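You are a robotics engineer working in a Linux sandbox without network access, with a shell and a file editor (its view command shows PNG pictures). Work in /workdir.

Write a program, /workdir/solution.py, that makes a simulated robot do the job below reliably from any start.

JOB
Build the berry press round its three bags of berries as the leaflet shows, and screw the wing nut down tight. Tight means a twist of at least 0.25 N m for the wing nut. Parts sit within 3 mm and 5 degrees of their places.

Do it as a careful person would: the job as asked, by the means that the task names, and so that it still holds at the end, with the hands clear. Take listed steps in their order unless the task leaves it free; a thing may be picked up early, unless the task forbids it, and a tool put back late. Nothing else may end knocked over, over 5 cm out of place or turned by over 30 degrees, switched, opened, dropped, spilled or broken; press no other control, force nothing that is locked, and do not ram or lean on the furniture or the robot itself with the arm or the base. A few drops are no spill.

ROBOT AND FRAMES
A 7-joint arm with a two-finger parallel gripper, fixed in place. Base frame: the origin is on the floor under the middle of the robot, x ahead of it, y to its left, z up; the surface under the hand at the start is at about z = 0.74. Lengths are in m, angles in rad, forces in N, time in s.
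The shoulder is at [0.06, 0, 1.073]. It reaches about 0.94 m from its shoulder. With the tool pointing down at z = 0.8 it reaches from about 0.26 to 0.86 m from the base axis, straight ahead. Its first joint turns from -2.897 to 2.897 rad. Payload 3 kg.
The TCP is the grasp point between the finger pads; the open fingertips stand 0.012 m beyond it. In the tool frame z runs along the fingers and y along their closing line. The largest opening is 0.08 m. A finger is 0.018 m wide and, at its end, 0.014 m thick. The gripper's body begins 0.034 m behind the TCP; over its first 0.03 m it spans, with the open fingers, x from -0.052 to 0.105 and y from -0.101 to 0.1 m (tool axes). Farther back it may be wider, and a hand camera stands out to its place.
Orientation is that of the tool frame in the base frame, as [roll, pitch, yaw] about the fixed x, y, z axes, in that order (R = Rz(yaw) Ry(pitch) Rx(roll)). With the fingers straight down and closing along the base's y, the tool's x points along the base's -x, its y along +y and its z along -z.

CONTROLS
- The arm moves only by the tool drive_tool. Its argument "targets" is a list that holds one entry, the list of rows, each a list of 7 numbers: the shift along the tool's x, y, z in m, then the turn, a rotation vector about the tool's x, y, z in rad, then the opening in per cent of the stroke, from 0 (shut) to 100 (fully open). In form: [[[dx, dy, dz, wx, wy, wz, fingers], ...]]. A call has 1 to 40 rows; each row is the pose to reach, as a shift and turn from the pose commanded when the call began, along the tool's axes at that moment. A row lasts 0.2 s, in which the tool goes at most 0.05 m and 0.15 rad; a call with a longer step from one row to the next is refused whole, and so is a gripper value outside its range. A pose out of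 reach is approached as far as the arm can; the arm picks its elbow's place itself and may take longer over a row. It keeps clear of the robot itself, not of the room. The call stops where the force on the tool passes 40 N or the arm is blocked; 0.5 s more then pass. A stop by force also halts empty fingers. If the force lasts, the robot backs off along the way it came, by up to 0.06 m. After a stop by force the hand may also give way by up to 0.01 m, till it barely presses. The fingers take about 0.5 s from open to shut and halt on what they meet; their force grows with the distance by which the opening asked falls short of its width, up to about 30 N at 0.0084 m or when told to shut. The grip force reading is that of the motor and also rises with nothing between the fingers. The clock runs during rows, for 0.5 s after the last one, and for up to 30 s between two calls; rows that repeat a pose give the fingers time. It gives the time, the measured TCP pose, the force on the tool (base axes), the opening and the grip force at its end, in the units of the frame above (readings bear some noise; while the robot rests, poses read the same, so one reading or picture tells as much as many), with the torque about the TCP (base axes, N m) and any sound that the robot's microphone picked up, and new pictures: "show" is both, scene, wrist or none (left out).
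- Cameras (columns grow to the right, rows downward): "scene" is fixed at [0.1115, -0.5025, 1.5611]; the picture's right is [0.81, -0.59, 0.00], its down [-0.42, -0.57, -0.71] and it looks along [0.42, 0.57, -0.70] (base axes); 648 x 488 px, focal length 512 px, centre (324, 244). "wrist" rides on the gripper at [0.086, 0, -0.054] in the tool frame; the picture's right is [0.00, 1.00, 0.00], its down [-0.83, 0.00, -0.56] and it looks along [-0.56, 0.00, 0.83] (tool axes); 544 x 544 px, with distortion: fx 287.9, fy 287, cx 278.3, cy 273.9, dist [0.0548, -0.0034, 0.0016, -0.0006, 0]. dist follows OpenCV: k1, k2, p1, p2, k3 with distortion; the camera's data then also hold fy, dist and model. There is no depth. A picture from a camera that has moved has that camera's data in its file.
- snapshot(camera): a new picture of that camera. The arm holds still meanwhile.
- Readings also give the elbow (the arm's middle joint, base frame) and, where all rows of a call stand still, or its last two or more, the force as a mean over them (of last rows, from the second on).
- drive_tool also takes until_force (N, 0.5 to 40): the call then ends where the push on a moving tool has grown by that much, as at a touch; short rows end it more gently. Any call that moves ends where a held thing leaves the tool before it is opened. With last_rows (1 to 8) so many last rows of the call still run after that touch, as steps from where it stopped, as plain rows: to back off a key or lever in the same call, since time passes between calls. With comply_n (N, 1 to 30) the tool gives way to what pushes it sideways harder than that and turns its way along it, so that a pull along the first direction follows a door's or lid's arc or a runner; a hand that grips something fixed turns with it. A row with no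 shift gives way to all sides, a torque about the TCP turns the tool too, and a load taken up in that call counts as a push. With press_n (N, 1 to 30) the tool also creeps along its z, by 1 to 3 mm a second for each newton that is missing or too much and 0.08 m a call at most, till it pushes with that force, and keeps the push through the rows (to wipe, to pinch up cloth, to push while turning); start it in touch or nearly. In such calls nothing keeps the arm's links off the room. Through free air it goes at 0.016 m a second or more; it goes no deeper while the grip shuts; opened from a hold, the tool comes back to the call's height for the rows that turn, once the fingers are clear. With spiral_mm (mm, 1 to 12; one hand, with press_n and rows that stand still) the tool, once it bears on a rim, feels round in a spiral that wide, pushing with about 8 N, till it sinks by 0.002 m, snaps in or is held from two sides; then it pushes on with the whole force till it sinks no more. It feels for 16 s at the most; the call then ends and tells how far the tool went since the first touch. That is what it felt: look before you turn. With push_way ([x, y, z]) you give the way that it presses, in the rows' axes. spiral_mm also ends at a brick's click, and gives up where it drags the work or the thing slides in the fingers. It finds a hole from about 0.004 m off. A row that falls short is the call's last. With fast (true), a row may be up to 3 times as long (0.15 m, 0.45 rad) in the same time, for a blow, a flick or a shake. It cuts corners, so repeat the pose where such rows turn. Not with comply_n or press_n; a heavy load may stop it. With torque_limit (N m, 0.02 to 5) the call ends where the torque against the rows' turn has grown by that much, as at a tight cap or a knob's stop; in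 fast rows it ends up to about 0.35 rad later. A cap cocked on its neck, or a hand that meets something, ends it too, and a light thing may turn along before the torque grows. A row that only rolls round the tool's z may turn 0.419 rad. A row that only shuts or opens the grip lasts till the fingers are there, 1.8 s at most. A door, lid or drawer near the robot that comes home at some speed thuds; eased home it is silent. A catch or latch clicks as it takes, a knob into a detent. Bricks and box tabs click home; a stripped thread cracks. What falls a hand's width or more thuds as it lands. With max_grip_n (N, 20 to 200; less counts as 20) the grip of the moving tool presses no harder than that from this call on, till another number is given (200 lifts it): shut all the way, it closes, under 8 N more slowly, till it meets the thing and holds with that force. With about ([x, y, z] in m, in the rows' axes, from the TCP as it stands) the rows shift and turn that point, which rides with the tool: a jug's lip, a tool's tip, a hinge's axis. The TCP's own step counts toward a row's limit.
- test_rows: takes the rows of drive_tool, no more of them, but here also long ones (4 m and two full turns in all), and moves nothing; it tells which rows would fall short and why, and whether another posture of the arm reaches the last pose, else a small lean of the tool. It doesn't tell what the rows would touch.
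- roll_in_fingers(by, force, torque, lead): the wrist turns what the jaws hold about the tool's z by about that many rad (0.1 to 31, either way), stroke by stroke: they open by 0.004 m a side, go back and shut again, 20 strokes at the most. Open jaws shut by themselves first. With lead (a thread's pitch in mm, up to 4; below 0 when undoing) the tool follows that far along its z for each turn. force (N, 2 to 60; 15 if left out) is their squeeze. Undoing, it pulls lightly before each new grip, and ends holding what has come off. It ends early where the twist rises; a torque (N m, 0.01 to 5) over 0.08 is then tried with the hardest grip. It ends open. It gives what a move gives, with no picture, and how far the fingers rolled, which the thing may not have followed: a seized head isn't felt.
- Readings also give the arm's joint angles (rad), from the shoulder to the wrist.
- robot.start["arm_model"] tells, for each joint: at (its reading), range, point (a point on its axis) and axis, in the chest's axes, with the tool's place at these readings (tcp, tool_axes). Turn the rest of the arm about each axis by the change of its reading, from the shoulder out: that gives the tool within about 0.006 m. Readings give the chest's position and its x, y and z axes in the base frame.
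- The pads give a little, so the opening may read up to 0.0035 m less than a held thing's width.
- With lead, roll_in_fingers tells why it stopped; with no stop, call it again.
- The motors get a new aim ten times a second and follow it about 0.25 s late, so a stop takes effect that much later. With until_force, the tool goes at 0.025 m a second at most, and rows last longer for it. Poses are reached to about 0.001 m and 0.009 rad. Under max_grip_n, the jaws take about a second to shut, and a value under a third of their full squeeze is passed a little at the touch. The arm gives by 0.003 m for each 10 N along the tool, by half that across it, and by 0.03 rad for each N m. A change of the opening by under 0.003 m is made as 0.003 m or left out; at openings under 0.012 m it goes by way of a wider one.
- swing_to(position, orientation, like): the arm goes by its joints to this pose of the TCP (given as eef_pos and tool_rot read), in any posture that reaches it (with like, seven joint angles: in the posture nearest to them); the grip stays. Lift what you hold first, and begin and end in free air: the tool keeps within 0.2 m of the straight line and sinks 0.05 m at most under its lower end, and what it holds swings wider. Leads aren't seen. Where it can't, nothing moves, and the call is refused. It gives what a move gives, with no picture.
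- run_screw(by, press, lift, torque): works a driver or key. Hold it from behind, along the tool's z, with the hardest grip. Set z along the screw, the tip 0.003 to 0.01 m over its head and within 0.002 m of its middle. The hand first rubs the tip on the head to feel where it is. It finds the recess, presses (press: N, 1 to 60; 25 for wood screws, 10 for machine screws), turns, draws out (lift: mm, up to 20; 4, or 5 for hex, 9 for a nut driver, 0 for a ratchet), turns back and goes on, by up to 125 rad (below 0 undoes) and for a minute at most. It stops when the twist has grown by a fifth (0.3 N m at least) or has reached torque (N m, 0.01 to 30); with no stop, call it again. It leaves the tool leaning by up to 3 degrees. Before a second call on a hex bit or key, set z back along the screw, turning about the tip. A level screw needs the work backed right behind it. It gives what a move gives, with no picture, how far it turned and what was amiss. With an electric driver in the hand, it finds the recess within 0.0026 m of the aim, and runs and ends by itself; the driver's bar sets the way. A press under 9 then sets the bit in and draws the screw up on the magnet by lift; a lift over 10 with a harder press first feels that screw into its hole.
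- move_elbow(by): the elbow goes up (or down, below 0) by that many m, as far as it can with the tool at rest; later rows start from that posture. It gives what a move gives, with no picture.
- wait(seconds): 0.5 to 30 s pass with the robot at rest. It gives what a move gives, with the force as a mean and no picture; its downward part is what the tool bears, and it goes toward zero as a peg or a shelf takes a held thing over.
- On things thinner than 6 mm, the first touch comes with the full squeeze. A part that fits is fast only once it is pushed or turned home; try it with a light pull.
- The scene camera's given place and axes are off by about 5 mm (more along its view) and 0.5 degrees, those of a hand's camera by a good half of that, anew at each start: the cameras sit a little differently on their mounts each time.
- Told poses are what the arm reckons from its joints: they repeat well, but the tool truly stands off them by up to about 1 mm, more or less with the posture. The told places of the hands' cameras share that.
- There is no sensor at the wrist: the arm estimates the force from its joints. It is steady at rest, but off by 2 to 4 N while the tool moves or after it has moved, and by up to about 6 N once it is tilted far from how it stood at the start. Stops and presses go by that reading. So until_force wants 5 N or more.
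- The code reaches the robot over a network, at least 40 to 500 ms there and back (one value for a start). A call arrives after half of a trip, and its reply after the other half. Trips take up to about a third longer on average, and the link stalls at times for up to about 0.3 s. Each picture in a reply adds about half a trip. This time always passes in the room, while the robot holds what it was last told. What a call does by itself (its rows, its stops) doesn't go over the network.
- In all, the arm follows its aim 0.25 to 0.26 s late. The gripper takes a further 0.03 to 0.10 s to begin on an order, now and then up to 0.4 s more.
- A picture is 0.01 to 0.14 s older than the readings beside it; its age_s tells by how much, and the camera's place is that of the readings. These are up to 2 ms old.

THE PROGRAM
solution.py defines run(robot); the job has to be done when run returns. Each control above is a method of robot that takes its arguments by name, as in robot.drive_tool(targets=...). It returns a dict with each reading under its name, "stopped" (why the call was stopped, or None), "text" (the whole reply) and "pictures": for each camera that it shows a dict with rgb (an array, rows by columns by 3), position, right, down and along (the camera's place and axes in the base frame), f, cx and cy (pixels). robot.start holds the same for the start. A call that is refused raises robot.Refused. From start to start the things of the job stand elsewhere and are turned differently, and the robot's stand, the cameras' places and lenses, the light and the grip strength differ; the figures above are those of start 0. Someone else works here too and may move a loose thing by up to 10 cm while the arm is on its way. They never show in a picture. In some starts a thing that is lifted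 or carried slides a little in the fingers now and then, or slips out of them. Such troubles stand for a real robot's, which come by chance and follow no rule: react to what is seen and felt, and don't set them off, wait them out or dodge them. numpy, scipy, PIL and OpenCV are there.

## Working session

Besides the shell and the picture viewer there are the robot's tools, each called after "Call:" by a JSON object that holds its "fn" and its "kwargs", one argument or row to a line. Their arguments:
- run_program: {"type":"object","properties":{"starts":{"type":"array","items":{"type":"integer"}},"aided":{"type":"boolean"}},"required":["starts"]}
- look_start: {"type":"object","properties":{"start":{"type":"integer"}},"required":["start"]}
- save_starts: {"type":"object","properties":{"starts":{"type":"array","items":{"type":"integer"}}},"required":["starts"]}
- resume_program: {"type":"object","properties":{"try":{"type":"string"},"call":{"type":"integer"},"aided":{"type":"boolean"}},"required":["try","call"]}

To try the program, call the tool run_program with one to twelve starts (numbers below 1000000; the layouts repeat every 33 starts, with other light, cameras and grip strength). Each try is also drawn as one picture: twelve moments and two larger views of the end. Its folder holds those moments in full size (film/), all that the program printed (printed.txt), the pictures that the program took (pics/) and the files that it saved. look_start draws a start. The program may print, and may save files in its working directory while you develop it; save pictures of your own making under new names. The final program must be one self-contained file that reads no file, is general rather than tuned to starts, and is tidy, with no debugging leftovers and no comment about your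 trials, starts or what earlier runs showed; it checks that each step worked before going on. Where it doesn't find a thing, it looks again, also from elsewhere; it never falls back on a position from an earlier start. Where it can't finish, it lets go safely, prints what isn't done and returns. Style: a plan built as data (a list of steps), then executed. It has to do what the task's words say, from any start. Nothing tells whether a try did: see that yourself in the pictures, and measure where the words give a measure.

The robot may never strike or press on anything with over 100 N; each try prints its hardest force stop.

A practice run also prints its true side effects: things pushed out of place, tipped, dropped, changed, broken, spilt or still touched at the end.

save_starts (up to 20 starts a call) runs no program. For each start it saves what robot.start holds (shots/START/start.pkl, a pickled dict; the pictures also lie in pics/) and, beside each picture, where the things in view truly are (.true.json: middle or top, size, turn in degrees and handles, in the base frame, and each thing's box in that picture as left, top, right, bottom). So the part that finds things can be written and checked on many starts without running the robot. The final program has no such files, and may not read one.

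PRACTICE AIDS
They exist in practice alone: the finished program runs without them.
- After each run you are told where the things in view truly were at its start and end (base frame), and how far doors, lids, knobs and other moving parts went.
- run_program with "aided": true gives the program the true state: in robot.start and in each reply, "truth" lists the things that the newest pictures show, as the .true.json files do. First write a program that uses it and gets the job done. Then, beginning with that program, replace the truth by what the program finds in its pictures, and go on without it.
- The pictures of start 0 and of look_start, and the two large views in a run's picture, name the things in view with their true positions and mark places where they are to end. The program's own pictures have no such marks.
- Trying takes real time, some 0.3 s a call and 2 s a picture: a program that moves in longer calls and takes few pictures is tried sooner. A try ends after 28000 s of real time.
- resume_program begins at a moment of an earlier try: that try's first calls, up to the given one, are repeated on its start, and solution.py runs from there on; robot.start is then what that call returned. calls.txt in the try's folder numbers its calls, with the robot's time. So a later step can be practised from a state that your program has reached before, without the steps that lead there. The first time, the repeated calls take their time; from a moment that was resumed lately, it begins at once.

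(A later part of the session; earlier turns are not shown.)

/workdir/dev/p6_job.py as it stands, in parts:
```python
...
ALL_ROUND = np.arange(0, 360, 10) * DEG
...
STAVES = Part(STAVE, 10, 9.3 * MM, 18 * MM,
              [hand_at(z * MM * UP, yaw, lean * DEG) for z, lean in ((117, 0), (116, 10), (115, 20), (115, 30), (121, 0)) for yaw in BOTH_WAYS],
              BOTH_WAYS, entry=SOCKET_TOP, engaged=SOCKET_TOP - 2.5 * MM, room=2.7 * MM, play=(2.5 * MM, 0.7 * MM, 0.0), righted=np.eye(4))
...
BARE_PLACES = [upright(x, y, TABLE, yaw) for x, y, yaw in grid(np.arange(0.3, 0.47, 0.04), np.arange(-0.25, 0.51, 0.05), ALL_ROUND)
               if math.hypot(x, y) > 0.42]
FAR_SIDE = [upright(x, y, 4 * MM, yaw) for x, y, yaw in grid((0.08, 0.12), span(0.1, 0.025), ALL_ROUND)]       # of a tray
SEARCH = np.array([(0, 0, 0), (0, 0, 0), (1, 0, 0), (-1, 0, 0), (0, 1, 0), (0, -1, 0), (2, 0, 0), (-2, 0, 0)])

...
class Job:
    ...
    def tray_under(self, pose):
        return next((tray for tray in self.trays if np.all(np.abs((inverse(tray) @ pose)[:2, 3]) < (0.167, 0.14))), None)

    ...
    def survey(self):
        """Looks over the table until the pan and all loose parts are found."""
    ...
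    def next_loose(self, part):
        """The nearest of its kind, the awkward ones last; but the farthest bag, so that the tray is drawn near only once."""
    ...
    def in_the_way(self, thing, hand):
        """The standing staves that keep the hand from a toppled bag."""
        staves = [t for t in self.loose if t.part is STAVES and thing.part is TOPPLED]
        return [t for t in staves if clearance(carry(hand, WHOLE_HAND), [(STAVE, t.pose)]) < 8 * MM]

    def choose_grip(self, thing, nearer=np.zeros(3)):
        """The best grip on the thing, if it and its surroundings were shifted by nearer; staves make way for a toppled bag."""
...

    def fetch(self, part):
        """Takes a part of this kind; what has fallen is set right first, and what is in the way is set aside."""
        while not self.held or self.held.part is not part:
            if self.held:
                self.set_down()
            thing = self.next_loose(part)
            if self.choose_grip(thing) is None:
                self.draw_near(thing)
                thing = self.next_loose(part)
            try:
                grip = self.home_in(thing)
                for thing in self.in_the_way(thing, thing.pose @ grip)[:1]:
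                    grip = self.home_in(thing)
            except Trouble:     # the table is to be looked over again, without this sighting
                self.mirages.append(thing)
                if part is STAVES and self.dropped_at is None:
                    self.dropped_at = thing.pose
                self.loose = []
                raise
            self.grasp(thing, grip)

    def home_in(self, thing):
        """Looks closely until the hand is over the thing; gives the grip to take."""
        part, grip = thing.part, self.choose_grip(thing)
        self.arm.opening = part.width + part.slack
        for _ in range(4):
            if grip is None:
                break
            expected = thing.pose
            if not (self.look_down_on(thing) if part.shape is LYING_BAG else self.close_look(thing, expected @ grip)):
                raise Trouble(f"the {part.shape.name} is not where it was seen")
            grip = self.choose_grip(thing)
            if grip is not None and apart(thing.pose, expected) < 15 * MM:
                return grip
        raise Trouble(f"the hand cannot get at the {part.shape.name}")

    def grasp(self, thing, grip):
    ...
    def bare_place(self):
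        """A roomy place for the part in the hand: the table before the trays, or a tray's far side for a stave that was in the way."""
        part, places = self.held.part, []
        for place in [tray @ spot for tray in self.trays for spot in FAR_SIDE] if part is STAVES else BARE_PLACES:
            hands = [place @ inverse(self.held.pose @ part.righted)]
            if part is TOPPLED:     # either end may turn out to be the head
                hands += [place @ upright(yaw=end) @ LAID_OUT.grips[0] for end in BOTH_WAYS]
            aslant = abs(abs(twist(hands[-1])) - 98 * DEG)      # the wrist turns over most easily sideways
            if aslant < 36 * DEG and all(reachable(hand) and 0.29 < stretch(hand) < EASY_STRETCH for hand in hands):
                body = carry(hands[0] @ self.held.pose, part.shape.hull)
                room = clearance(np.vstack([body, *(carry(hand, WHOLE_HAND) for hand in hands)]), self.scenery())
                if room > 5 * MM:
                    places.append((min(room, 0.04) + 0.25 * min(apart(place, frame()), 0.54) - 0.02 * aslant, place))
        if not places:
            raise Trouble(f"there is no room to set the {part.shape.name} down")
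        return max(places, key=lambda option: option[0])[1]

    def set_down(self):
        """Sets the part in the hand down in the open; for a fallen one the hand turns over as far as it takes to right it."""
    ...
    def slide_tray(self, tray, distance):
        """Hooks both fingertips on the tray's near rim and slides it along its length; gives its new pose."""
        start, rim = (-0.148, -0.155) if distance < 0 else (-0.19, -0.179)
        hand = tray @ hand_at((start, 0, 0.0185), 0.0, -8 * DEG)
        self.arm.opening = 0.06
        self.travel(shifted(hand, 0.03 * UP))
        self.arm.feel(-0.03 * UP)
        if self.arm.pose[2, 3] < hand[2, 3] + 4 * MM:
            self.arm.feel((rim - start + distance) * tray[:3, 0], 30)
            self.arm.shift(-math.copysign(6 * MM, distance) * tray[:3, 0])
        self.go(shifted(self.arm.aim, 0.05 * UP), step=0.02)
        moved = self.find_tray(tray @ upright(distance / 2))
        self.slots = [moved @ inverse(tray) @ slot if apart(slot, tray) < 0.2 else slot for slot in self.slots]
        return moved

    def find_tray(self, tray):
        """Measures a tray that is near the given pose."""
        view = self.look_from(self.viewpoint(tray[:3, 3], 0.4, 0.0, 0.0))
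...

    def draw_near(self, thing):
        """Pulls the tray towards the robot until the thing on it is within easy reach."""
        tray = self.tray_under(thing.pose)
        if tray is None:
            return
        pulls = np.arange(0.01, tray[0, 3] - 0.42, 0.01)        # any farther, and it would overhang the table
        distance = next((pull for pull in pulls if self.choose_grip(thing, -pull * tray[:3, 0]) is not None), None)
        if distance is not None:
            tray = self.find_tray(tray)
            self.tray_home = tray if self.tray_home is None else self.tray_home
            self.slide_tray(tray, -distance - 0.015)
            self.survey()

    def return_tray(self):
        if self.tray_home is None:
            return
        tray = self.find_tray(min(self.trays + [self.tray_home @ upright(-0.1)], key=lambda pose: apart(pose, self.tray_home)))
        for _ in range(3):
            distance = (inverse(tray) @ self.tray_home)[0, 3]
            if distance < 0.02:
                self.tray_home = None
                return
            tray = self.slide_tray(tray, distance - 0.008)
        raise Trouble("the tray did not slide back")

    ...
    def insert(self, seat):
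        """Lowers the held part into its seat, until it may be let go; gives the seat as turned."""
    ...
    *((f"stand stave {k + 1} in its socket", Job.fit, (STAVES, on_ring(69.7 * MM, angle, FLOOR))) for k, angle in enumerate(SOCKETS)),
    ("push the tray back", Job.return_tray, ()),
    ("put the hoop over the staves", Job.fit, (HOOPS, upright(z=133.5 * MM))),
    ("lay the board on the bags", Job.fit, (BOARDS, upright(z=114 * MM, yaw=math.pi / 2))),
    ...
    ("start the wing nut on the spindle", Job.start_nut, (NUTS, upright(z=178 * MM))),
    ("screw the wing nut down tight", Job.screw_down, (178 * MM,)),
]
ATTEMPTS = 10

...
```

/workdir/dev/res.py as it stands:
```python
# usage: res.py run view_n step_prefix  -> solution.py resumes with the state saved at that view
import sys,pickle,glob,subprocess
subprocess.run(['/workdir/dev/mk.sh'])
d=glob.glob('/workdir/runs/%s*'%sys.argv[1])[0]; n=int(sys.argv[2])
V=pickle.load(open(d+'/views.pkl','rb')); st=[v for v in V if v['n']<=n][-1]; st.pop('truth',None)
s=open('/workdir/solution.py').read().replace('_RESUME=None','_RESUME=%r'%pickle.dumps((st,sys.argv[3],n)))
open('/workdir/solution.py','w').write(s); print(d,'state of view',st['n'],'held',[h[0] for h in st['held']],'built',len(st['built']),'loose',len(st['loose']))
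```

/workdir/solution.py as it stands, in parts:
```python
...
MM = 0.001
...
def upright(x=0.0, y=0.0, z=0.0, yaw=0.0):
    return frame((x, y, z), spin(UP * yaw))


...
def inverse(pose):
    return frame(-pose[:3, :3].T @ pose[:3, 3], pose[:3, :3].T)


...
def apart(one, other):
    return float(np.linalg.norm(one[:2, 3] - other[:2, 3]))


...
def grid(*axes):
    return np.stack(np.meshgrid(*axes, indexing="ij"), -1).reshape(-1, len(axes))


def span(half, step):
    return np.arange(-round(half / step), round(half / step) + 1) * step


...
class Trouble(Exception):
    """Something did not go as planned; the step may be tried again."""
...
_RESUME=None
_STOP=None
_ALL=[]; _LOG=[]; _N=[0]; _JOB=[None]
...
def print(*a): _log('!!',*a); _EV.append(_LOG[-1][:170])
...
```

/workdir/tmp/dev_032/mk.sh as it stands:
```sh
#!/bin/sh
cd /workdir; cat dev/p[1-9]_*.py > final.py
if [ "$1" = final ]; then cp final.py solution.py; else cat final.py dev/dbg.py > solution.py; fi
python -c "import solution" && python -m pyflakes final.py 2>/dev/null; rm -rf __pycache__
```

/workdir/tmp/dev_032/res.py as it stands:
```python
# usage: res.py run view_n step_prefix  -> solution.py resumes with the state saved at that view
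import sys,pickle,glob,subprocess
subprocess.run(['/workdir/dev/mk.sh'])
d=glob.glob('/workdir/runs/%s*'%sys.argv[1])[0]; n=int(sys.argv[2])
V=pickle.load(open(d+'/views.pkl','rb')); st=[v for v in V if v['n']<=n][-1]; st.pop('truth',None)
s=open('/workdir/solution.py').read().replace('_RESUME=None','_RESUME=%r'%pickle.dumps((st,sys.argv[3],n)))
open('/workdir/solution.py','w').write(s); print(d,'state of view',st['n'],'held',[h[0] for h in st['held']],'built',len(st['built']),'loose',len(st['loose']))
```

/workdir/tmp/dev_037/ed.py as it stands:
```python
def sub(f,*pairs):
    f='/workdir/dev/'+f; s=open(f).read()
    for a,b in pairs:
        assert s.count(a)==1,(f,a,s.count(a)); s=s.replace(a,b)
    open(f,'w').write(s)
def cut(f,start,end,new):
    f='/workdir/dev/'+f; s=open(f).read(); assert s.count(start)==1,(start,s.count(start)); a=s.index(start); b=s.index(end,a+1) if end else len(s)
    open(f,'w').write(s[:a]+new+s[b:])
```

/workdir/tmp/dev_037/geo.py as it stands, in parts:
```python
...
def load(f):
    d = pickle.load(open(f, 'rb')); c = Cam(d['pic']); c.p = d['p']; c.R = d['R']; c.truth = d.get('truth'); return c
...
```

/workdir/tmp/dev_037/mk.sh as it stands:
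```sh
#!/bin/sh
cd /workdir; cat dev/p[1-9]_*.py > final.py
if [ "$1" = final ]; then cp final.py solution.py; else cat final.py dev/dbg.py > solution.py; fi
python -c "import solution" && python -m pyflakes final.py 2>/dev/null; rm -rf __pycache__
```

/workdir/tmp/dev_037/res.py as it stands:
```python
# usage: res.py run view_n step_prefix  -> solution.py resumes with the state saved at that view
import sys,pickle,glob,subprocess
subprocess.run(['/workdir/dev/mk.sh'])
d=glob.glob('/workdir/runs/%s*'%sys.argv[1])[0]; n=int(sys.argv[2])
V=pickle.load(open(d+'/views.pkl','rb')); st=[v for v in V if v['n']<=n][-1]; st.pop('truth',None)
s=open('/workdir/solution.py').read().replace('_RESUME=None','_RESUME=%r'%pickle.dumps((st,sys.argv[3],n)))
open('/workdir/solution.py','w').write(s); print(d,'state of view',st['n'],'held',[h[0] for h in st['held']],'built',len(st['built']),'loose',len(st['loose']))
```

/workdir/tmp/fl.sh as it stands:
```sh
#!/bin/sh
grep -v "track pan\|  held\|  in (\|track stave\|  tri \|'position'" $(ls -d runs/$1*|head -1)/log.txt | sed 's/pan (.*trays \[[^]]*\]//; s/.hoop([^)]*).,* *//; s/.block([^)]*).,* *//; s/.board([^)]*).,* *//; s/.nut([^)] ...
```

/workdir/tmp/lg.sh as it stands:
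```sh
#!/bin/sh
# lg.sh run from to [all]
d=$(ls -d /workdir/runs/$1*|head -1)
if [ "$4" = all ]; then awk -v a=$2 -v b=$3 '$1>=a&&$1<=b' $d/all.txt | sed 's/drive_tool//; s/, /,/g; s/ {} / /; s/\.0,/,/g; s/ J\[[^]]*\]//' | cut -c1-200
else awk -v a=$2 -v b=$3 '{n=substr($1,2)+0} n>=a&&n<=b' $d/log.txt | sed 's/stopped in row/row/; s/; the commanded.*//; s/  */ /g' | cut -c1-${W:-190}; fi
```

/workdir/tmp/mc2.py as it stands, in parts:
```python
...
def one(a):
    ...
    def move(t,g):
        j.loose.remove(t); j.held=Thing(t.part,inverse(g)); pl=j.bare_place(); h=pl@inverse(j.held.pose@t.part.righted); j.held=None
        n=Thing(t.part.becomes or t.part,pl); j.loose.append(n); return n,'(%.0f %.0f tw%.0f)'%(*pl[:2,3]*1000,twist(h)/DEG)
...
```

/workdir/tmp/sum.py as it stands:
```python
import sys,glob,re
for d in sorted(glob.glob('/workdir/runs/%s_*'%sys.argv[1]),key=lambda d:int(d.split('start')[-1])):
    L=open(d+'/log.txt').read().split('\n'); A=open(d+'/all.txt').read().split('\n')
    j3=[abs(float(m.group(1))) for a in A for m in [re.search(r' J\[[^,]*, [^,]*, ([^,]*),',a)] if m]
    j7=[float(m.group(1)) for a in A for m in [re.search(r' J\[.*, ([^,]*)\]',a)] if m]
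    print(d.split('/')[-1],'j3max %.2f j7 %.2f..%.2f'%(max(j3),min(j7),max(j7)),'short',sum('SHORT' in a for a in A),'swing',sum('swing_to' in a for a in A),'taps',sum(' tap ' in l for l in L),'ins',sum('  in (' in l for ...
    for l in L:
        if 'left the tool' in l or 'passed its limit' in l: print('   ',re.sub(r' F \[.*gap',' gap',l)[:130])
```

```bash
cd /workdir && python - <<'E'
import sys; sys.path.insert(0,'dev')
from ed import *
sub('p6_job.py',
('''FAR_SIDE = [upright(x, y, 4 * MM, yaw) for x, y, yaw in grid((0.08, 0.12), span(0.1, 0.025), ALL_ROUND)]       # of a tray
''','''NEAR_SIDE = [upright(-0.128, y, 4 * MM, yaw) for y, yaw in grid(span(0.1, 0.025), ALL_ROUND)]       # of a tray
'''),
('''        """A roomy place for the part in the hand: the table before the trays, or a tray's far side for a stave that was in the way."""
        part, places = self.held.part, []
        for place in [tray @ spot for tray in self.trays for spot in FAR_SIDE] if part is STAVES else BARE_PLACES:
''','''        """A roomy place for the part in the hand: the table before the trays, or the tray's near side for a stave in the way."""
        part, tray, places = self.held.part, self.tray_under(self.taken_from), []
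        for place in [tray @ spot for spot in NEAR_SIDE] if part is STAVES and tray is not None else BARE_PLACES:
'''),
('''        self.slots = [moved @ inverse(tray) @ slot if apart(slot, tray) < 0.2 else slot for slot in self.slots]
''','''        self.slots = [moved @ inverse(tray) @ slot if apart(slot, tray) < 0.2 else slot for slot in self.slots]
        if apart(moved, tray) < abs(distance) / 4:
            self.loose = []
            raise Trouble("the tray did not slide")
'''))
cut('p6_job.py','    def fetch(','    def home_in(','''    def fetch(self, part):
        """Takes a part of this kind; what has fallen is set right first, and what is in the way is set aside."""
        blockers = []
        while not self.held or self.held.part is not part:
            if self.held:
                self.set_down()
            thing = blockers[0] if blockers else self.next_loose(part)
            if self.choose_grip(thing) is None and self.draw_near(thing):
                blockers = []
                continue
            try:
                grip = self.home_in(thing)
            except Trouble:     # the table is to be looked over again, without this sighting
                self.mirages.append(thing)
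                if part is STAVES and self.dropped_at is None:
                    self.dropped_at = thing.pose
                self.loose = []
                raise
            blockers = self.in_the_way(thing, thing.pose @ grip)
            if not blockers:
                self.grasp(thing, grip)

''')
cut('p6_job.py','    def draw_near(','    def return_tray(','''    def draw_near(self, thing):
        """Pulls the tray towards the robot, if that brings the thing on it within reach; tells whether it did."""
        tray = self.tray_under(thing.pose)
        pulls = () if tray is None else np.arange(0.01, tray[0, 3] - 0.42, 0.01)        # any farther, and it would overhang the table
        distance = next((pull for pull in pulls if self.choose_grip(thing, -pull * tray[:3, 0]) is not None), None)
        if distance is None:
            return False
        tray = self.find_tray(tray)
        self.tray_home = tray if self.tray_home is None else self.tray_home
        self.slide_tray(tray, -distance - 0.015)
        self.survey()
        return True

''')
E
dev/mk.sh; sed -i 's/j.loose.remove(t); j.held=/j.loose.remove(t); j.taken_from=t.pose; j.held=/' tmp/mc2.py
export OMP_NUM_THREADS=1 OPENBLAS_NUM_THREADS=1; python tmp/mc2.py 100 | grep "stave\|FAIL\|pull"; python dev/res.py 037_start113 80 'stand bag 3'; sed -i 's/^_STOP=None/_STOP="stand stave 4"/' solution.py; python - <<'E'
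import pickle
V=pickle.load(open('/workdir/runs/037_start113/views.pkl','rb'))
for v in V:
    if 74<=v['n']<=86: print(v['n'],len(v['built']),[l[0] for l in v['loose'] if 'bag' in l[0]],[h[0] for h in v['held']])
E
```

```text
start22 tray(669 358) bag(133 81 y102) stave(537 452 tw99) stave(539 402 tw-97) room 9 laid(300 500 tw70) stood(300 450 tw98) 4s
start23 tray(575 465) bag(64 19 y101) stave(455 575 tw-100) stave(445 450 tw106) room 7 laid(300 450 tw-64) stood(300 450 tw98) 7s
start25 tray(550 516) bag(118 52 y87) stave(424 569 tw-99) room 10 laid(300 450 tw141) stood(300 450 tw98) 6s
start26 tray(575 399) bag(69 84 y99) stave(450 502 tw-94) stave(447 377 tw114) room 7 laid(300 500 tw66) stood(300 450 tw98) 6s
start27 tray(640 408) bag(67 -39 y87) stave(509 504 tw93) stave(513 354 tw-96) stave(512 404 tw-100) room 7 laid(300 450 tw67) stood(300 450 tw98) 7s
start30 tray(583 424) bag(99 75 y90) stave(444 507 tw-96) room 10 laid(340 400 tw-45) stood(300 450 tw98) 6s
start32 tray(587 470) bag(86 97 y80) stave(456 566 tw-103) room 6 laid(340 450 tw126) stood(300 450 tw98) 5s
start101 tray(535 521) bag(60 76 y83) stave(397 608 tw-95) stave(410 484 tw122) room 4 laid(340 250 tw67) stood(300 450 tw98) 5s
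start104 tray(568 492) bag(113 23 y82) stave(441 592 tw-97) room 9 laid(300 500 tw76) stood(300 450 tw98) 5s
start105 tray(524 539) bag(66 83 y101) stave(396 588 tw-100) room 1 laid(300 450 tw99) stood(300 450 tw98) 6s
start109 tray(624 423) bag(136 51 y80) stave(501 530 tw96) room 12 laid(300 450 tw-102) stood(300 450 tw98) 4s
start111 tray(597 400) bag(107 -44 y93) stave(471 502 tw98) room 10 laid(340 400 tw-45) stood(300 450 tw98) 7s
start114 tray(663 368) bag(123 93 y96) stave(538 471 tw104) stave(535 371 tw131) room 9 laid(300 500 tw70) stood(300 450 tw98) 4s
start116 tray(558 504) bag(120 63 y74) stave(442 618 tw-95) room 11 laid(300 500 tw-65) stood(300 450 tw98) 5s
start117 tray(577 444) bag(59 70 y102) stave(457 555 tw-99) stave(447 430 tw107) stave(449 455 tw106)FAIL room 3 laid(300 450 tw58) stood(300 450 tw98) 7s
start119 tray(555 512) bag(109 -6 y81) stave(431 617 tw-101) room 8 laid(300 500 tw98) stood(300 450 tw98) 6s
start120 tray(588 456) bag(85 -59 y86) stave(465 563 tw-97) room 12 laid(340 450 tw-58) stood(300 450 tw98) 8s
start121 tray(671 360) bag(91 -93 y73) stave(537 453 tw100) room 11 laid(300 500 tw-57) stood(300 450 tw98) 6s
start122 tray(575 467) bag(108 22 y83) stave(455 578 tw-100) room 13 laid(300 450 tw70) stood(300 450 tw98) 5s
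start123 tray(509 555) bag(63 67 y71) stave(381 655 tw96) stave(380 530 tw111) stave(381 630 tw97)FAIL room 6 laid(340 300 tw64) stood(460 300 tw103) 6s
start124 tray(548 517) bag(71 71 y103) stave(420 618 tw-100) stave(419 493 tw116) stave(419 418 tw120) room 8 laid(300 300 tw-62) stood(300 450 tw98) 7s
/workdir/runs/037_start113 state of view 80 held [] built 1 loose 16
74 1 ['lying bag3'] ['bag']
76 1 ['lying bag3'] ['bag']
80 1 ['lying bag3'] []
82 2 [] []
86 2 [] []
```

```bash
cd /workdir && python dev/res.py 037_start113 82 'stand bag 3'; sed -i 's/^_STOP=None/_STOP="stand stave 4"/' solution.py
```

```text
/workdir/runs/037_start113 state of view 82 held [] built 2 loose 0
```

Call:
{"fn": "resume_program", "kwargs": {
  "try": "037_start113",
  "call": 82
}}

```text
start 113: the program ran to its end; ended at 628 s after 159 calls; force stops 0; side effects: none; picture: runs/038_start113/film.png
truly, at the start (base frame, m): berry press pan middle [0.552, 0.139, 0.837], turned -78.0 degrees; muslin berry bag middle [0.698, 0.531, 0.783], turned -95.0 degrees; muslin berry bag middle [0.69, 0.442, 0.783], turned -95.0 degrees; muslin berry bag middle [0.682, 0.352, 0.783], turned -95.0 degrees; press stave middle [0.52, 0.557, 0.801], turned -95.0 degrees; press stave middle [0.515, 0.507, 0.801], turned -95.0 degrees; press stave middle [0.511, 0.457, 0.801], turned -95.0 degrees; press stave middle [0.507, 0.408, 0.801], turned -95.0 degrees; press stave middle [0.502, 0.358, 0.801], turned -95.0 degrees; press stave middle [0.605, 0.55, 0.801], turned -95.0 degrees; press stave middle [0.6, 0.5, 0.801], turned -95.0 degrees; press stave middle [0.596, 0.45, 0.801], turned -95.0 degrees; press stave middle [0.591, 0.4, 0.801], turned -95.0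 degrees; press stave middle [0.587, 0.35, 0.801], turned -95.0 degrees; basket hoop middle [0.632, -0.148, 0.754], turned -80.0 degrees; pressing board middle [0.471, -0.159, 0.758], turned -80.0 degrees
truly, at the end (base frame, m): berry press pan middle [0.552, 0.139, 0.837], turned -78.0 degrees; muslin berry bag middle [0.557, 0.111, 0.815], turned -2.0 degrees; muslin berry bag middle [0.544, 0.168, 0.815], turned 68.0 degrees; muslin berry bag middle [0.601, 0.15, 0.815], turned -83.0 degrees; press stave middle [0.52, 0.557, 0.801], turned -95.0 degrees; press stave middle [0.515, 0.507, 0.801], turned -95.0 degrees; press stave middle [0.511, 0.458, 0.801], turned -95.0 degrees; press stave middle [0.52, 0.091, 0.833], turned -132.0 degrees; press stave middle [0.499, 0.128, 0.833], turned -168.0 degrees; press stave middle [0.605, 0.55, 0.801], turned -95.0 degrees; press stave middle [0.465, 0.559, 0.801], turned -115.0 degrees; press stave middle [0.596, 0.45, 0.801], turned -95.0 degrees; press stave middle [0.591, 0.4, 0.801], turned -95.0 degrees; press stave middle [0.56, 0.073, 0.833], turned -96.0 degrees; basket hoop middle [0.632, -0.148, 0.754], turned -80.0 degrees; pressing board middle [0.471, -0.159, 0.758], turned -80.0 degrees
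[241 628s] !! The press is built and the wing nut is tight.
cpu 90
```

```bash
cd /workdir && W=170 tmp/lg.sh 038_start113 82 215 | grep -v "track\|tri " | cut -c1-170; python tmp/sum.py 038; python - <<'E'
import pickle
V=pickle.load(open('/workdir/runs/037_start119/views.pkl','rb'))
for v in V:
    if 314<=v['n']<=322: print(v['n'],len(v['built']),[l[0] for l in v['loose']],[h[0] for h in v['held']])
E
```

```text
[83 0s] stop {'seconds': 0.5} [0.5847, 0.4298, 1.0986] F [1.8, -1.7, -0.6] T [0.1, 0.25, 0.11] gap 0.0799 
[84 245s] STEP stand bag 3 between the ribs
[86 246s] stop {'position': [0.44679794121163535, 0.3168396324237867, 1.153], 'orientation': [-3.141592653589793, 2.220446049250313e-16, -2.4552925974078077], 'like': [0.
[92 265s] stock False pan (566.5 142.2 740.0 y-167.6 t0.0) trays ['(570.7 -204.1 740.0 y10.2 t0.0)', '(583.8 455.7 740.0 y-5.0 t0.0)'] ['hoop(631 -147 744)', 'washer(578 
[108 308s] stock True pan (566.5 142.2 740.0 y-167.6 t0.0) trays ['(570.5 -204.3 740.0 y10.2 t0.0)', '(583.7 447.7 740.0 y-5.0 t0.0)'] ['hoop(631 -147 744)', 'washer(581 
[110 345s] down True lying bag3 (647.2 545.2 744.0 y98.1 t0.0)
[114 353s] close True stave (599.9 499.4 744.0 y174.9 t0.0) hand (600.2 498.9 930.6 y-5.1 t0.2)
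[121 366s] held (0.5 0.2 116.6 y179.8 t0.3)
[123 368s] stop {'until_force': 7} [0.4655, 0.559, 0.8612] F [-0.3, -0.8, 2.2] T [0.13, -0.05, -0.04] gap 0.009 row 6: touch
[126 375s] stood (464.9 558.5 744.0 y155.0 t0.0)
[128 379s] down True lying bag3 (648.1 544.8 744.0 y98.6 t0.0)
[138 407s] stop {'until_force': 7} [0.3531, 0.4429, 0.7675] F [0.9, -1.0, 0.8] T [0.02, 0.21, 0.19] gap 0.0468 row 6: touch
[141 414s] stood (340.0 450.0 740.0 y150.0 t0.0)
[146 430s] ring 0.95 (339.8 450.6 740.0 y149.9 t0.0)
[148 438s] ring 0.30 (339.8 450.6 740.0 y-30.1 t0.0)
[148 438s] down True lying bag2 (339.8 450.6 740.0 y149.9 t0.0)
[157 471s] stop {'until_force': 7} [0.2969, 0.4514, 0.8027] F [-1.8, -0.2, 2.5] T [0.19, 0.35, 0.05] gap 0.0461 row 4: touch
[160 479s] stood (300.0 450.0 740.0 y-20.0 t0.0)
[164 485s] close True bag (299.6 449.7 740.0 y-20.0 t0.0) hand (300.1 450.0 878.9 y-19.9 t12.8)
[170 498s] held (-15.4 0.0 66.0 y-0.0 t13.6)
[173 504s] in (-0.1 0.6 1.3 y-0.1 t0.1) F [-0.3, -0.1, -0.7]
[176 508s] STEP stand stave 1 in its socket
[178 511s] stop {'position': [0.5322889082986698, 0.16414380005973625, 1.153], 'orientation': [-3.141592653589793, 2.220446049250313e-16, -2.807102524178508], 'like': [0.
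[182 523s] close True stave (501.6 357.6 744.0 y175.1 t0.0) hand (501.4 357.8 931.4 y-5.2 t0.2)
[191 540s] held (0.6 -0.2 116.7 y-180.0 t0.2)
[195 546s] stop {'until_force': 9.0} [0.4992, 0.1281, 0.9065] F [-0.5, -0.4, 1.6] T [-0.16, -0.33, 0.01] gap 0.009 row 7: touch
[198 552s] held (0.7 0.5 116.7 y179.8 t0.4)
[202 559s] in (-0.5 -0.0 7.3 y0.2 t0.2) F [-0.3, 0.7, -0.2]
[205 563s] STEP stand stave 2 in its socket
[209 571s] close True stave (506.1 407.4 744.0 y175.1 t0.0) hand (506.7 407.1 930.6 y-5.3 t0.1)
[215 583s] held (0.8 -0.0 116.4 y-179.9 t0.1)
038_start113 j3max 0.98 j7 -2.90..2.07 short 0 swing 2 taps 0 ins 4 held 6 stock 2
315 11 ['hoop', 'washer', 'block', 'board', 'nut'] []
320 12 ['hoop', 'washer', 'block', 'board', 'nut'] []
322 12 ['hoop', 'washer', 'block', 'board', 'nut'] []
```

```bash
cd /workdir && python dev/res.py 037_start119 320 'stand stave 10'; sed -i 's/^_STOP=None/_STOP="put the hoop"/' solution.py
```

```text
/workdir/runs/037_start119 state of view 320 held [] built 12 loose 5
```

Call:
{"fn": "resume_program", "kwargs": {
  "try": "037_start119",
  "call": 320
}}

```text
start 119: the program ran to its end; ended at 782 s after 49 calls; force stops 0; side effects: none; picture: runs/039_start119/film.png
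truly, at the start (base frame, m): berry press pan middle [0.588, 0.207, 0.837], turned 4.0 degrees; muslin berry bag middle [0.702, 0.592, 0.783], turned -92.0 degrees; muslin berry bag middle [0.698, 0.502, 0.783], turned -92.0 degrees; muslin berry bag middle [0.695, 0.413, 0.783], turned -92.0 degrees; press stave middle [0.522, 0.609, 0.801], turned -92.0 degrees; press stave middle [0.52, 0.559, 0.801], turned -92.0 degrees; press stave middle [0.518, 0.509, 0.801], turned -92.0 degrees; press stave middle [0.517, 0.459, 0.801], turned -92.0 degrees; press stave middle [0.515, 0.409, 0.801], turned -92.0 degrees; press stave middle [0.607, 0.606, 0.801], turned -92.0 degrees; press stave middle [0.605, 0.556, 0.801], turned -92.0 degrees; press stave middle [0.603, 0.506, 0.801], turned -92.0 degrees; press stave middle [0.601, 0.456, 0.801], turned -92.0 degrees; press stave middle [0.6, 0.406, 0.801], turned -92.0 degrees; basket hoop middle [0.625, -0.08, 0.754], turned -83.0 degrees; pressing board middle [0.464, -0.082, 0.758], turned -83.0 degrees
truly, at the end (base frame, m): berry press pan middle [0.588, 0.207, 0.837], turned 4.0 degrees; muslin berry bag middle [0.62, 0.207, 0.815], turned 61.0 degrees; muslin berry bag middle [0.584, 0.257, 0.815], turned -108.0 degrees; muslin berry bag middle [0.56, 0.203, 0.815], turned -28.0 degrees; press stave middle [0.55, 0.162, 0.833], turned -122.0 degrees; press stave middle [0.583, 0.292, 0.833], turned -86.0 degrees; press stave middle [0.652, 0.248, 0.833], turned -158.0 degrees; press stave middle [0.632, 0.168, 0.833], turned 130.0 degrees; press stave middle [0.592, 0.152, 0.833], turned -86.0 degrees; press stave middle [0.522, 0.196, 0.833], turned -158.0 degrees; press stave middle [0.519, 0.239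, 0.833], turned -14.0 degrees; press stave middle [0.543, 0.276, 0.833], turned -50.0 degrees; press stave middle [0.625, 0.281, 0.833], turned -122.0 degrees; press stave middle [0.655, 0.205, 0.833], turned -14.0 degrees; basket hoop middle [0.625, -0.08, 0.754], turned -83.0 degrees; pressing board middle [0.464, -0.082, 0.758], turned -83.0 degrees
[369 782s] !! The press is built and the wing nut is tight.
cpu 48
```

```bash
cd /workdir && for f in runs/0[12][0-9]_*/log.txt runs/03[27]_*/log.txt; do grep -h -B3 "slipped out" $f 2>/dev/null | grep "close\|left the tool\|slipped\|held (" | sed 's/F \[.*gap/gap/; s/hand (.*//; s/stopped in //; s/; the comm.*//; s/  */ /g' | cut -c1-95 | tr '\n' '|' | sed "s#^#${f:5:12} #; s/$/\n/" | cut -c1-330; done | tail -40
```

```text
021_start3/l [261 568s] close True stave (512.6 506.0 744.0 y5.0 t0.0) |[266 575s] stop {} [0.5154, 0.4949, 1.0062] gap 0.0 row 5: the held thing left the tool|[266 576s] !! stand stave 5 in its socket: the stave slipped out of the fingers|
021_start6/l [90 239s] close True stave (454.0 434.0 743.3 y0.8 t0.0) |[95 247s] stop {} [0.4538, 0.4338, 0.8831] gap 0.0 row 3: the held thing left the tool|[95 248s] !! stand stave 1 in its socket: the stave slipped out of the fingers|[225 547s] close True stave (450.2 535.0 743.3 y0.3 t0.0) |[230 554s] stop {} [0.4497, 0.5347
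022_start10/ [44 107s] close True bag (729.5 413.9 743.5 y-0.0 t0.0) |[48 114s] stop {} [0.73, 0.4137, 0.8375] gap 0.0 row 3: the held thing left the tool|[48 115s] !! stand bag 2 between the ribs: the bag slipped out of the fingers|
022_start19/ [253 474s] close True hoop (620.1 -93.2 744.5 y0.0 t0.0) |[257 480s] stop {} [0.5631, -0.0453, 0.7929] gap 0.0 row 3: the held thing left the tool|[257 481s] !! put the hoop over the staves: the hoop slipped out of the fingers|
027_start23/ [327 626s] close True washer (577.1 -278.9 750.1 y-0.0 t0.0) |[332 634s] stop {} [0.5765, -0.2788, 0.8874] gap 0.0 row 3: the held thing left the tool|[332 635s] !! put the washer on the block: the washer slipped out of the fingers|
027_start25/ [318 609s] close True board (482.8 -57.1 744.0 y93.0 t0.0) |[323 616s] stop {} [0.4809, -0.0267, 0.909] gap 0.0 row 4: the held thing left the tool|[323 617s] !! lay the board on the bags: the board slipped out of the fingers|
027_start26/ [36 97s] close True bag (679.4 393.2 744.0 y0.0 t0.0) |[41 106s] stop {} [0.6791, 0.3926, 0.9532] gap 0.0 row 4: the held thing left the tool|[41 107s] !! stand bag 2 between the ribs: the bag slipped out of the fingers|[329 646s] close True nut (503.4 -277.9 744.0 y93.5 t0.0) |[335 656s] stop {} [0.5029, -0.2782, 0
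027_start27/ [200 352s] close True stave (561.1 504.6 744.0 y1.5 t0.0) |[206 360s] stop {} [0.5604, 0.504, 0.8863] gap 0.0 row 3: the held thing left the tool|[206 361s] !! stand stave 7 in its socket: the stave slipped out of the fingers|
027_start32/ [23 64s] close True bag (688.6 559.0 744.0 y-0.0 t0.0) |[28 72s] stop {} [0.689, 0.5594, 0.9509] gap 0.0 row 4: the held thing left the tool|[28 74s] !! stand bag 1 between the ribs: the bag slipped out of the fingers|[104 211s] close True stave (515.5 410.3 744.0 y2.7 t0.0) |[108 217s] stop {} [0.5152, 0.4104, 0.88
032_start105 [227 599s] close True stave (535.8 535.7 744.0 y0.5 t0.0) |[232 607s] stop {} [0.5358, 0.5354, 0.8857] gap 0.0 row 3: the held thing left the tool|[232 608s] !! stand stave 6 in its socket: the stave slipped out of the fingers|
037_start119 [239 436s] close True stave (486.8 610.8 744.0 y177.2 t0.0) |[243 442s] stop {} [0.4868, 0.6106, 0.8863] gap 0.0 row 3: the held thing left the tool|[243 443s] !! stand stave 8 in its socket: the stave slipped out of the fingers|
037_start120 [60 147s] close True bag (687.4 362.3 744.0 y0.0 t0.0) |[64 154s] stop {} [0.6872, 0.3629, 0.8383] gap 0.0 row 3: the held thing left the tool|[64 156s] !! stand bag 3 between the ribs: the bag slipped out of the fingers|[338 662s] close True nut (447.9 -248.2 744.0 y77.1 t0.0) |[346 675s] stop {} [0.4477, -0.2483, 
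037_start122 [208 435s] close True stave (583.5 461.9 744.0 y175.5 t0.0) |[215 447s] stop {} [0.5874, 0.4428, 1.0102] gap 0.0 row 5: the held thing left the tool|[215 449s] !! stand stave 7 in its socket: the stave slipped out of the fingers|
037_start123 [130 264s] close True stave (522.5 454.2 744.0 y-179.8 t0.0) |[134 270s] stop {} [0.5223, 0.4546, 0.8857] gap 0.0 row 3: the held thing left the tool|[134 271s] !! stand stave 3 in its socket: the stave slipped out of the fingers|
```

```bash
cd /workdir && cat runs/0{27,32,37}_*/log.txt | grep '!!' | sed 's/^\[[^]]*\] !! //; s/[0-9]\+/N/g' | cut -c1-110 | sort | uniq -c | sort -rn; grep '!!\|find_pan' runs/037_start114/log.txt | cut -c1-150
```

```text
     31 The press is built and the wing nut is tight.
     14 put the washer on the block: the hand cannot get at the washer
     12 stand bag N between the ribs: no bag is to be seen
      9 stand stave N in its socket: the stave is not where it was seen
      7 stand stave N in its socket: no stave is to be seen
      7 stand bag N between the ribs: the hand cannot get at the lying bag
      6 stand stave N in its socket: the stave slipped out of the fingers
      6 put the hoop over the staves: no hoop is to be seen
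      5 stand stave N in its socket: the hand cannot get at the stave
      4 stand bag N between the ribs: the bag is not where it was seen
      3 start the wing nut on the spindle: the nut slipped out of the fingers
      3 stand bag N between the ribs: the bag slipped out of the fingers
      2 stand bag N between the ribs: the fingers missed the bag
      2 Not done: stand bag N between the ribs; stand stave N in its socket; stand stave N in its socket; stand stave 
      1 start the wing nut on the spindle: the nut is not where it was seen
      1 stand stave N in its socket: the hand cannot get at the fallen stave
      1 stand bag N between the ribs: the arm was stopped: stopped in row N: the arm was blocked (arm near the robot's
      1 put the washer on the block: the washer slipped out of the fingers
      1 put the hoop over the staves: the hoop does not sit in its place
      1 put the hoop over the staves: the hand cannot get at the hoop
      1 put the block on the board: the fingers missed the block
      1 put the block on the board: the block is not where it was seen
      1 lay the board on the bags: the board slipped out of the fingers
      1 Not done: stand stave N in its socket; push the tray back; put the hoop over the staves; lay the board on the 
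      1 Not done: put the washer on the block; start the wing nut on the spindle; screw the wing nut down tight
      1 Not done: put the hoop over the staves; lay the board on the bags; put the block on the board; put the washer 
[533 1207s] !! The press is built and the wing nut is tight.
```

```bash
cd /workdir && grep "STEP" runs/037_start114/log.txt | awk '{printf "%s %s %s%s | ",$1,$2,$5,$6}'; echo; python tmp/sum.py 037 | grep -v "^   "; W=160 tmp/lg.sh 037_start114 17 130 | grep -v "track\|held (" | head -60
```

```text
[0 0s] thepan | [22 59s] thepan | [32 115s] bag1 | [80 267s] bag2 | [98 303s] bag3 | [117 344s] stave1 | [136 379s] stave2 | [155 416s] stave3 | [174 451s] stave4 | [197 494s] stave5 | [219 536s] stave6 | [239 574s] stave7 | [255 605s] stave8 | [271 636s] stave9 | [287 667s] stave10 | [305 702s] thetray | [314 724s] thehoop | [332 760s] theboard | [350 801s] theblock | [397 935s] thewasher | [412 966s] thewing | [429 1002s] thewing | [532 1205s] go | 
037_start113 j3max 2.02 j7 -3.26..2.09 short 1 swing 4 taps 0 ins 2 held 2 stock 25
037_start114 j3max 0.65 j7 -3.07..1.50 short 0 swing 0 taps 3 ins 18 held 18 stock 6
037_start115 j3max 0.93 j7 -2.97..1.67 short 0 swing 1 taps 9 ins 18 held 18 stock 1
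037_start116 j3max 0.74 j7 -3.40..1.59 short 0 swing 0 taps 5 ins 18 held 18 stock 2
037_start117 j3max 0.63 j7 -2.96..1.72 short 0 swing 0 taps 4 ins 18 held 19 stock 1
037_start118 j3max 0.99 j7 -3.12..1.72 short 0 swing 1 taps 4 ins 18 held 20 stock 2
037_start119 j3max 0.91 j7 -3.03..1.49 short 0 swing 2 taps 7 ins 12 held 13 stock 23
037_start120 j3max 0.61 j7 -2.96..1.72 short 0 swing 0 taps 0 ins 18 held 18 stock 1
037_start121 j3max 1.01 j7 -3.02..1.26 short 0 swing 1 taps 2 ins 18 held 19 stock 1
037_start122 j3max 1.04 j7 -3.01..1.51 short 0 swing 2 taps 4 ins 18 held 19 stock 3
037_start123 j3max 1.12 j7 -3.10..1.59 short 0 swing 1 taps 5 ins 18 held 18 stock 2
037_start124 j3max 0.92 j7 -2.96..1.76 short 0 swing 1 taps 0 ins 18 held 18 stock 2
[22 59s] stock True pan (653.9 48.9 740.0 y-16.9 t0.4) trays ['(684.3 -283.0 740.0 y-2.9 t0.0)', '(688.3 369.8 740.0 y-1.0 t0.0)'] ['washer(668 -385 744)', 'blo
[22 59s] STEP measure the pan and the camera
[32 115s] mount [ 83.1 1.9 -49.4] pan (652.8 48.1 740.0 y-17.0 t0.0)
[32 115s] STEP stand bag 1 between the ribs
[34 121s] tray (691.1 376.2 740.0 y-1.0 t0.0)
[41 140s] tray (666.8 376.6 740.0 y-1.4 t0.0)
[41 140s] slide (691.1 376.2 740.0 y-1.0 t0.0) -0.035
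[47 156s] stock False pan (652.8 48.1 740.0 y-17.0 t0.0) trays ['(685.2 -284.8 740.0 y-2.4 t0.0)', '(663.4 367.8 740.0 y-1.4 t0.0)'] ['washer(670 -382 744)', 'h
[63 198s] stock True pan (652.8 48.1 740.0 y-17.0 t0.0) trays ['(682.5 -283.1 740.0 y-2.2 t0.0)', '(663.4 367.8 740.0 y-1.4 t0.0)'] ['hoop(753 -242 744)', 'wash
[67 238s] tri bag 0.74 (773.3 459.2 743.7 y-0.0 t0.4)
[67 238s] tri bag 0.35 (777.6 455.9 740.2 y0.0 t3.4)
[67 238s] close True bag (773.2 458.8 744.0 y0.0 t0.0) hand (773.4 458.7 883.0 y29.9 t21.0)
[77 259s] stop {'until_force': 9.0} [0.6771, 0.0696, 0.8472] F [-1.4, 0.8, 1.3] T [0.1, 0.06, 0.29] gap 0.0452 row 11: touch
[77 263s] in (0.1 -0.2 0.7 y-0.1 t0.1) F [-1.4, 0.8, 1.3]
[80 267s] STEP stand bag 2 between the ribs
[84 275s] tri bag 0.73 (771.3 368.3 745.8 y-0.0 t0.2)
[84 275s] tri bag 0.41 (768.6 368.7 722.2 y-0.0 t2.6)
[84 275s] close True bag (770.8 368.7 744.0 y0.0 t0.0) hand (770.8 367.9 883.2 y-19.9 t13.0)
[95 299s] in (0.2 -0.6 1.6 y-0.1 t0.2) F [-1.1, -0.3, 0.3]
[98 303s] STEP stand bag 3 between the ribs
[102 310s] tri bag 0.73 (769.5 278.7 743.9 y-0.0 t0.3)
[102 310s] tri bag 0.42 (773.5 278.5 733.7 y0.0 t1.6)
[102 310s] close True bag (769.5 279.1 744.0 y-0.0 t0.0) hand (769.4 278.9 882.4 y0.0 t13.0)
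[114 340s] in (-0.1 -0.5 0.6 y0.2 t0.1) F [-2.1, 0.0, 2.0]
[117 344s] STEP stand stave 1 in its socket
[121 352s] tri stave 0.85 (589.7 272.7 744.1 y-1.2 t0.5)
[121 352s] tri stave 0.47 (600.5 270.1 743.4 y-0.8 t4.3)
[121 352s] close True stave (588.9 272.5 744.0 y-1.3 t0.0) hand (589.2 272.5 931.0 y179.7 t0.2)
```

```bash
cd /workdir && W=230 tmp/lg.sh 037_start114 348 400 | grep -v "held (" | head -40; grep "stock" runs/037_start114/log.txt | sed 's/.*\] \[/[/' | cut -c1-420 | head -4
```

```text
[350 801s] track board 0.87 n 295 [ 0.6 -0.4 0.6] [0.1 0.1 0.1]
[350 801s] STEP put the block on the board
[352 807s] tray (683.1 -283.7 740.0 y-2.3 t0.0)
[359 824s] tray (664.8 -282.7 740.0 y-1.9 t0.0)
[359 824s] slide (683.1 -283.7 740.0 y-2.3 t0.0) -0.025
[365 840s] stock False pan (652.7 48.0 740.0 y-17.0 t0.0) trays ['(681.8 370.5 740.0 y-0.7 t0.0)', '(663.7 -281.5 740.0 y-1.4 t0.0)'] ['washer(653 -380 744)', 'nut(568 -354 744)']
[381 880s] stock True pan (652.7 48.0 740.0 y-17.0 t0.0) trays ['(682.0 370.8 740.0 y-0.7 t0.0)', '(663.5 -282.8 740.0 y-1.9 t0.0)'] ['washer(653 -380 744)', 'block(737 -377 744)', 'nut(568 -354 744)']
[385 907s] tri block 0.89 (737.1 -377.2 743.4 y0.0 t0.3)
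[385 907s] tri block 0.32 (734.0 -380.9 721.7 y0.0 t2.3)
[385 907s] close True block (737.0 -377.6 744.0 y0.0 t0.0) hand (737.1 -377.4 838.7 y-109.9 t0.1)
[391 920s] track block held 0.73 n 84 [ 0. -0. -0.4] [-0.1 -0.1 -0. ]
[391 920s] track pan 0.82 n 132 [ 0. -0.1 -0. ] [ 0. -0. -0.1]
[394 930s] in (0.6 -0.7 0.4 y0.1 t0.1) F [-3.7, 0.2, 6.2]
[397 935s] track pan 0.84 n 160 [-0.3 0. -0. ] [0. 0. 0.1]
[397 935s] track block 0.82 n 113 [ 0.6 -0.7 0.9] [ 0.6 -0.1 0. ]
[397 935s] STEP put the washer on the block
['washer(671 -381 752)', 'hoop(755 -242 744)', 'stave(701 319 744)', 'stave(614 320 744)', 'board(595 -219 744)', 'stave(615 276 744)', 'stave(700 274 744)', 'stave(615 371 744)', 'stave(702 370 744)', 'bag(797 282 744)', 'stave(703 421 744)', 'bag(800 460 744)', 'nut(586 -357 744)', 'stave(704 472 744)', 'bag(798 369 744)', 'stave(617 474 744)', 'stave(616 423 744)']
['washer(668 -385 744)', 'block(755 -383 744)', 'hoop(755 -242 744)', 'stave(701 319 744)', 'stave(699 279 744)', 'board(592 -219 744)', 'stave(614 320 744)', 'stave(703 369 744)', 'stave(615 276 744)', 'nut(586 -358 744)', 'stave(615 371 744)', 'bag(797 282 744)', 'stave(703 421 744)', 'stave(616 473 744)', 'bag(800 460 744)', 'stave(616 422 744)', 'stave(704 472 744)', 'bag(798 369 744)']
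['washer(670 -382 744)', 'hoop(753 -243 744)', 'stave(675 370 744)', 'stave(590 372 744)', 'stave(590 322 744)', 'stave(674 320 744)', 'stave(592 422 744)', 'board(594 -219 744)', 'stave(674 270 744)', 'stave(590 272 744)', 'bag(770 368 744)', 'bag(769 279 744)', 'bag(773 458 744)', 'stave(593 473 744)', 'nut(585 -355 744)', 'stave(677 420 744)', 'stave(679 470 744)']
['hoop(753 -242 744)', 'washer(669 -381 744)', 'block(754 -379 744)', 'stave(674 270 744)', 'board(594 -218 744)', 'stave(675 370 744)', 'stave(591 372 744)', 'stave(590 322 744)', 'stave(674 320 744)', 'stave(592 422 744)', 'stave(589 272 744)', 'stave(593 473 744)', 'nut(585 -354 744)', 'bag(770 368 744)', 'stave(677 421 744)', 'bag(769 279 744)', 'bag(773 458 744)', 'stave(678 471 744)']
```

```bash
cd /workdir && python - <<'E'
import sys; sys.path.insert(0,'dev')
from ed import *
sub('p6_job.py',
('''    ("push the tray back", Job.return_tray, ()),
''','''    ("leave the staves' tray where it stood", Job.return_tray, ()),
'''),
('''    ("screw the wing nut down tight", Job.screw_down, (178 * MM,)),
''','''    ("screw the wing nut down tight", Job.screw_down, (178 * MM,)),
    ("leave the other tray where it stood", Job.return_tray, ()),
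'''),
('''    def return_tray(self):
''','''    def return_tray(self):
        """Pushes a tray that was drawn near back to its place."""
'''))
E
dev/mk.sh; python -c "import ast;ast.parse(open('/workdir/solution.py').read())"; grep -c "_RESUME=None" solution.py
```

```text
1
```

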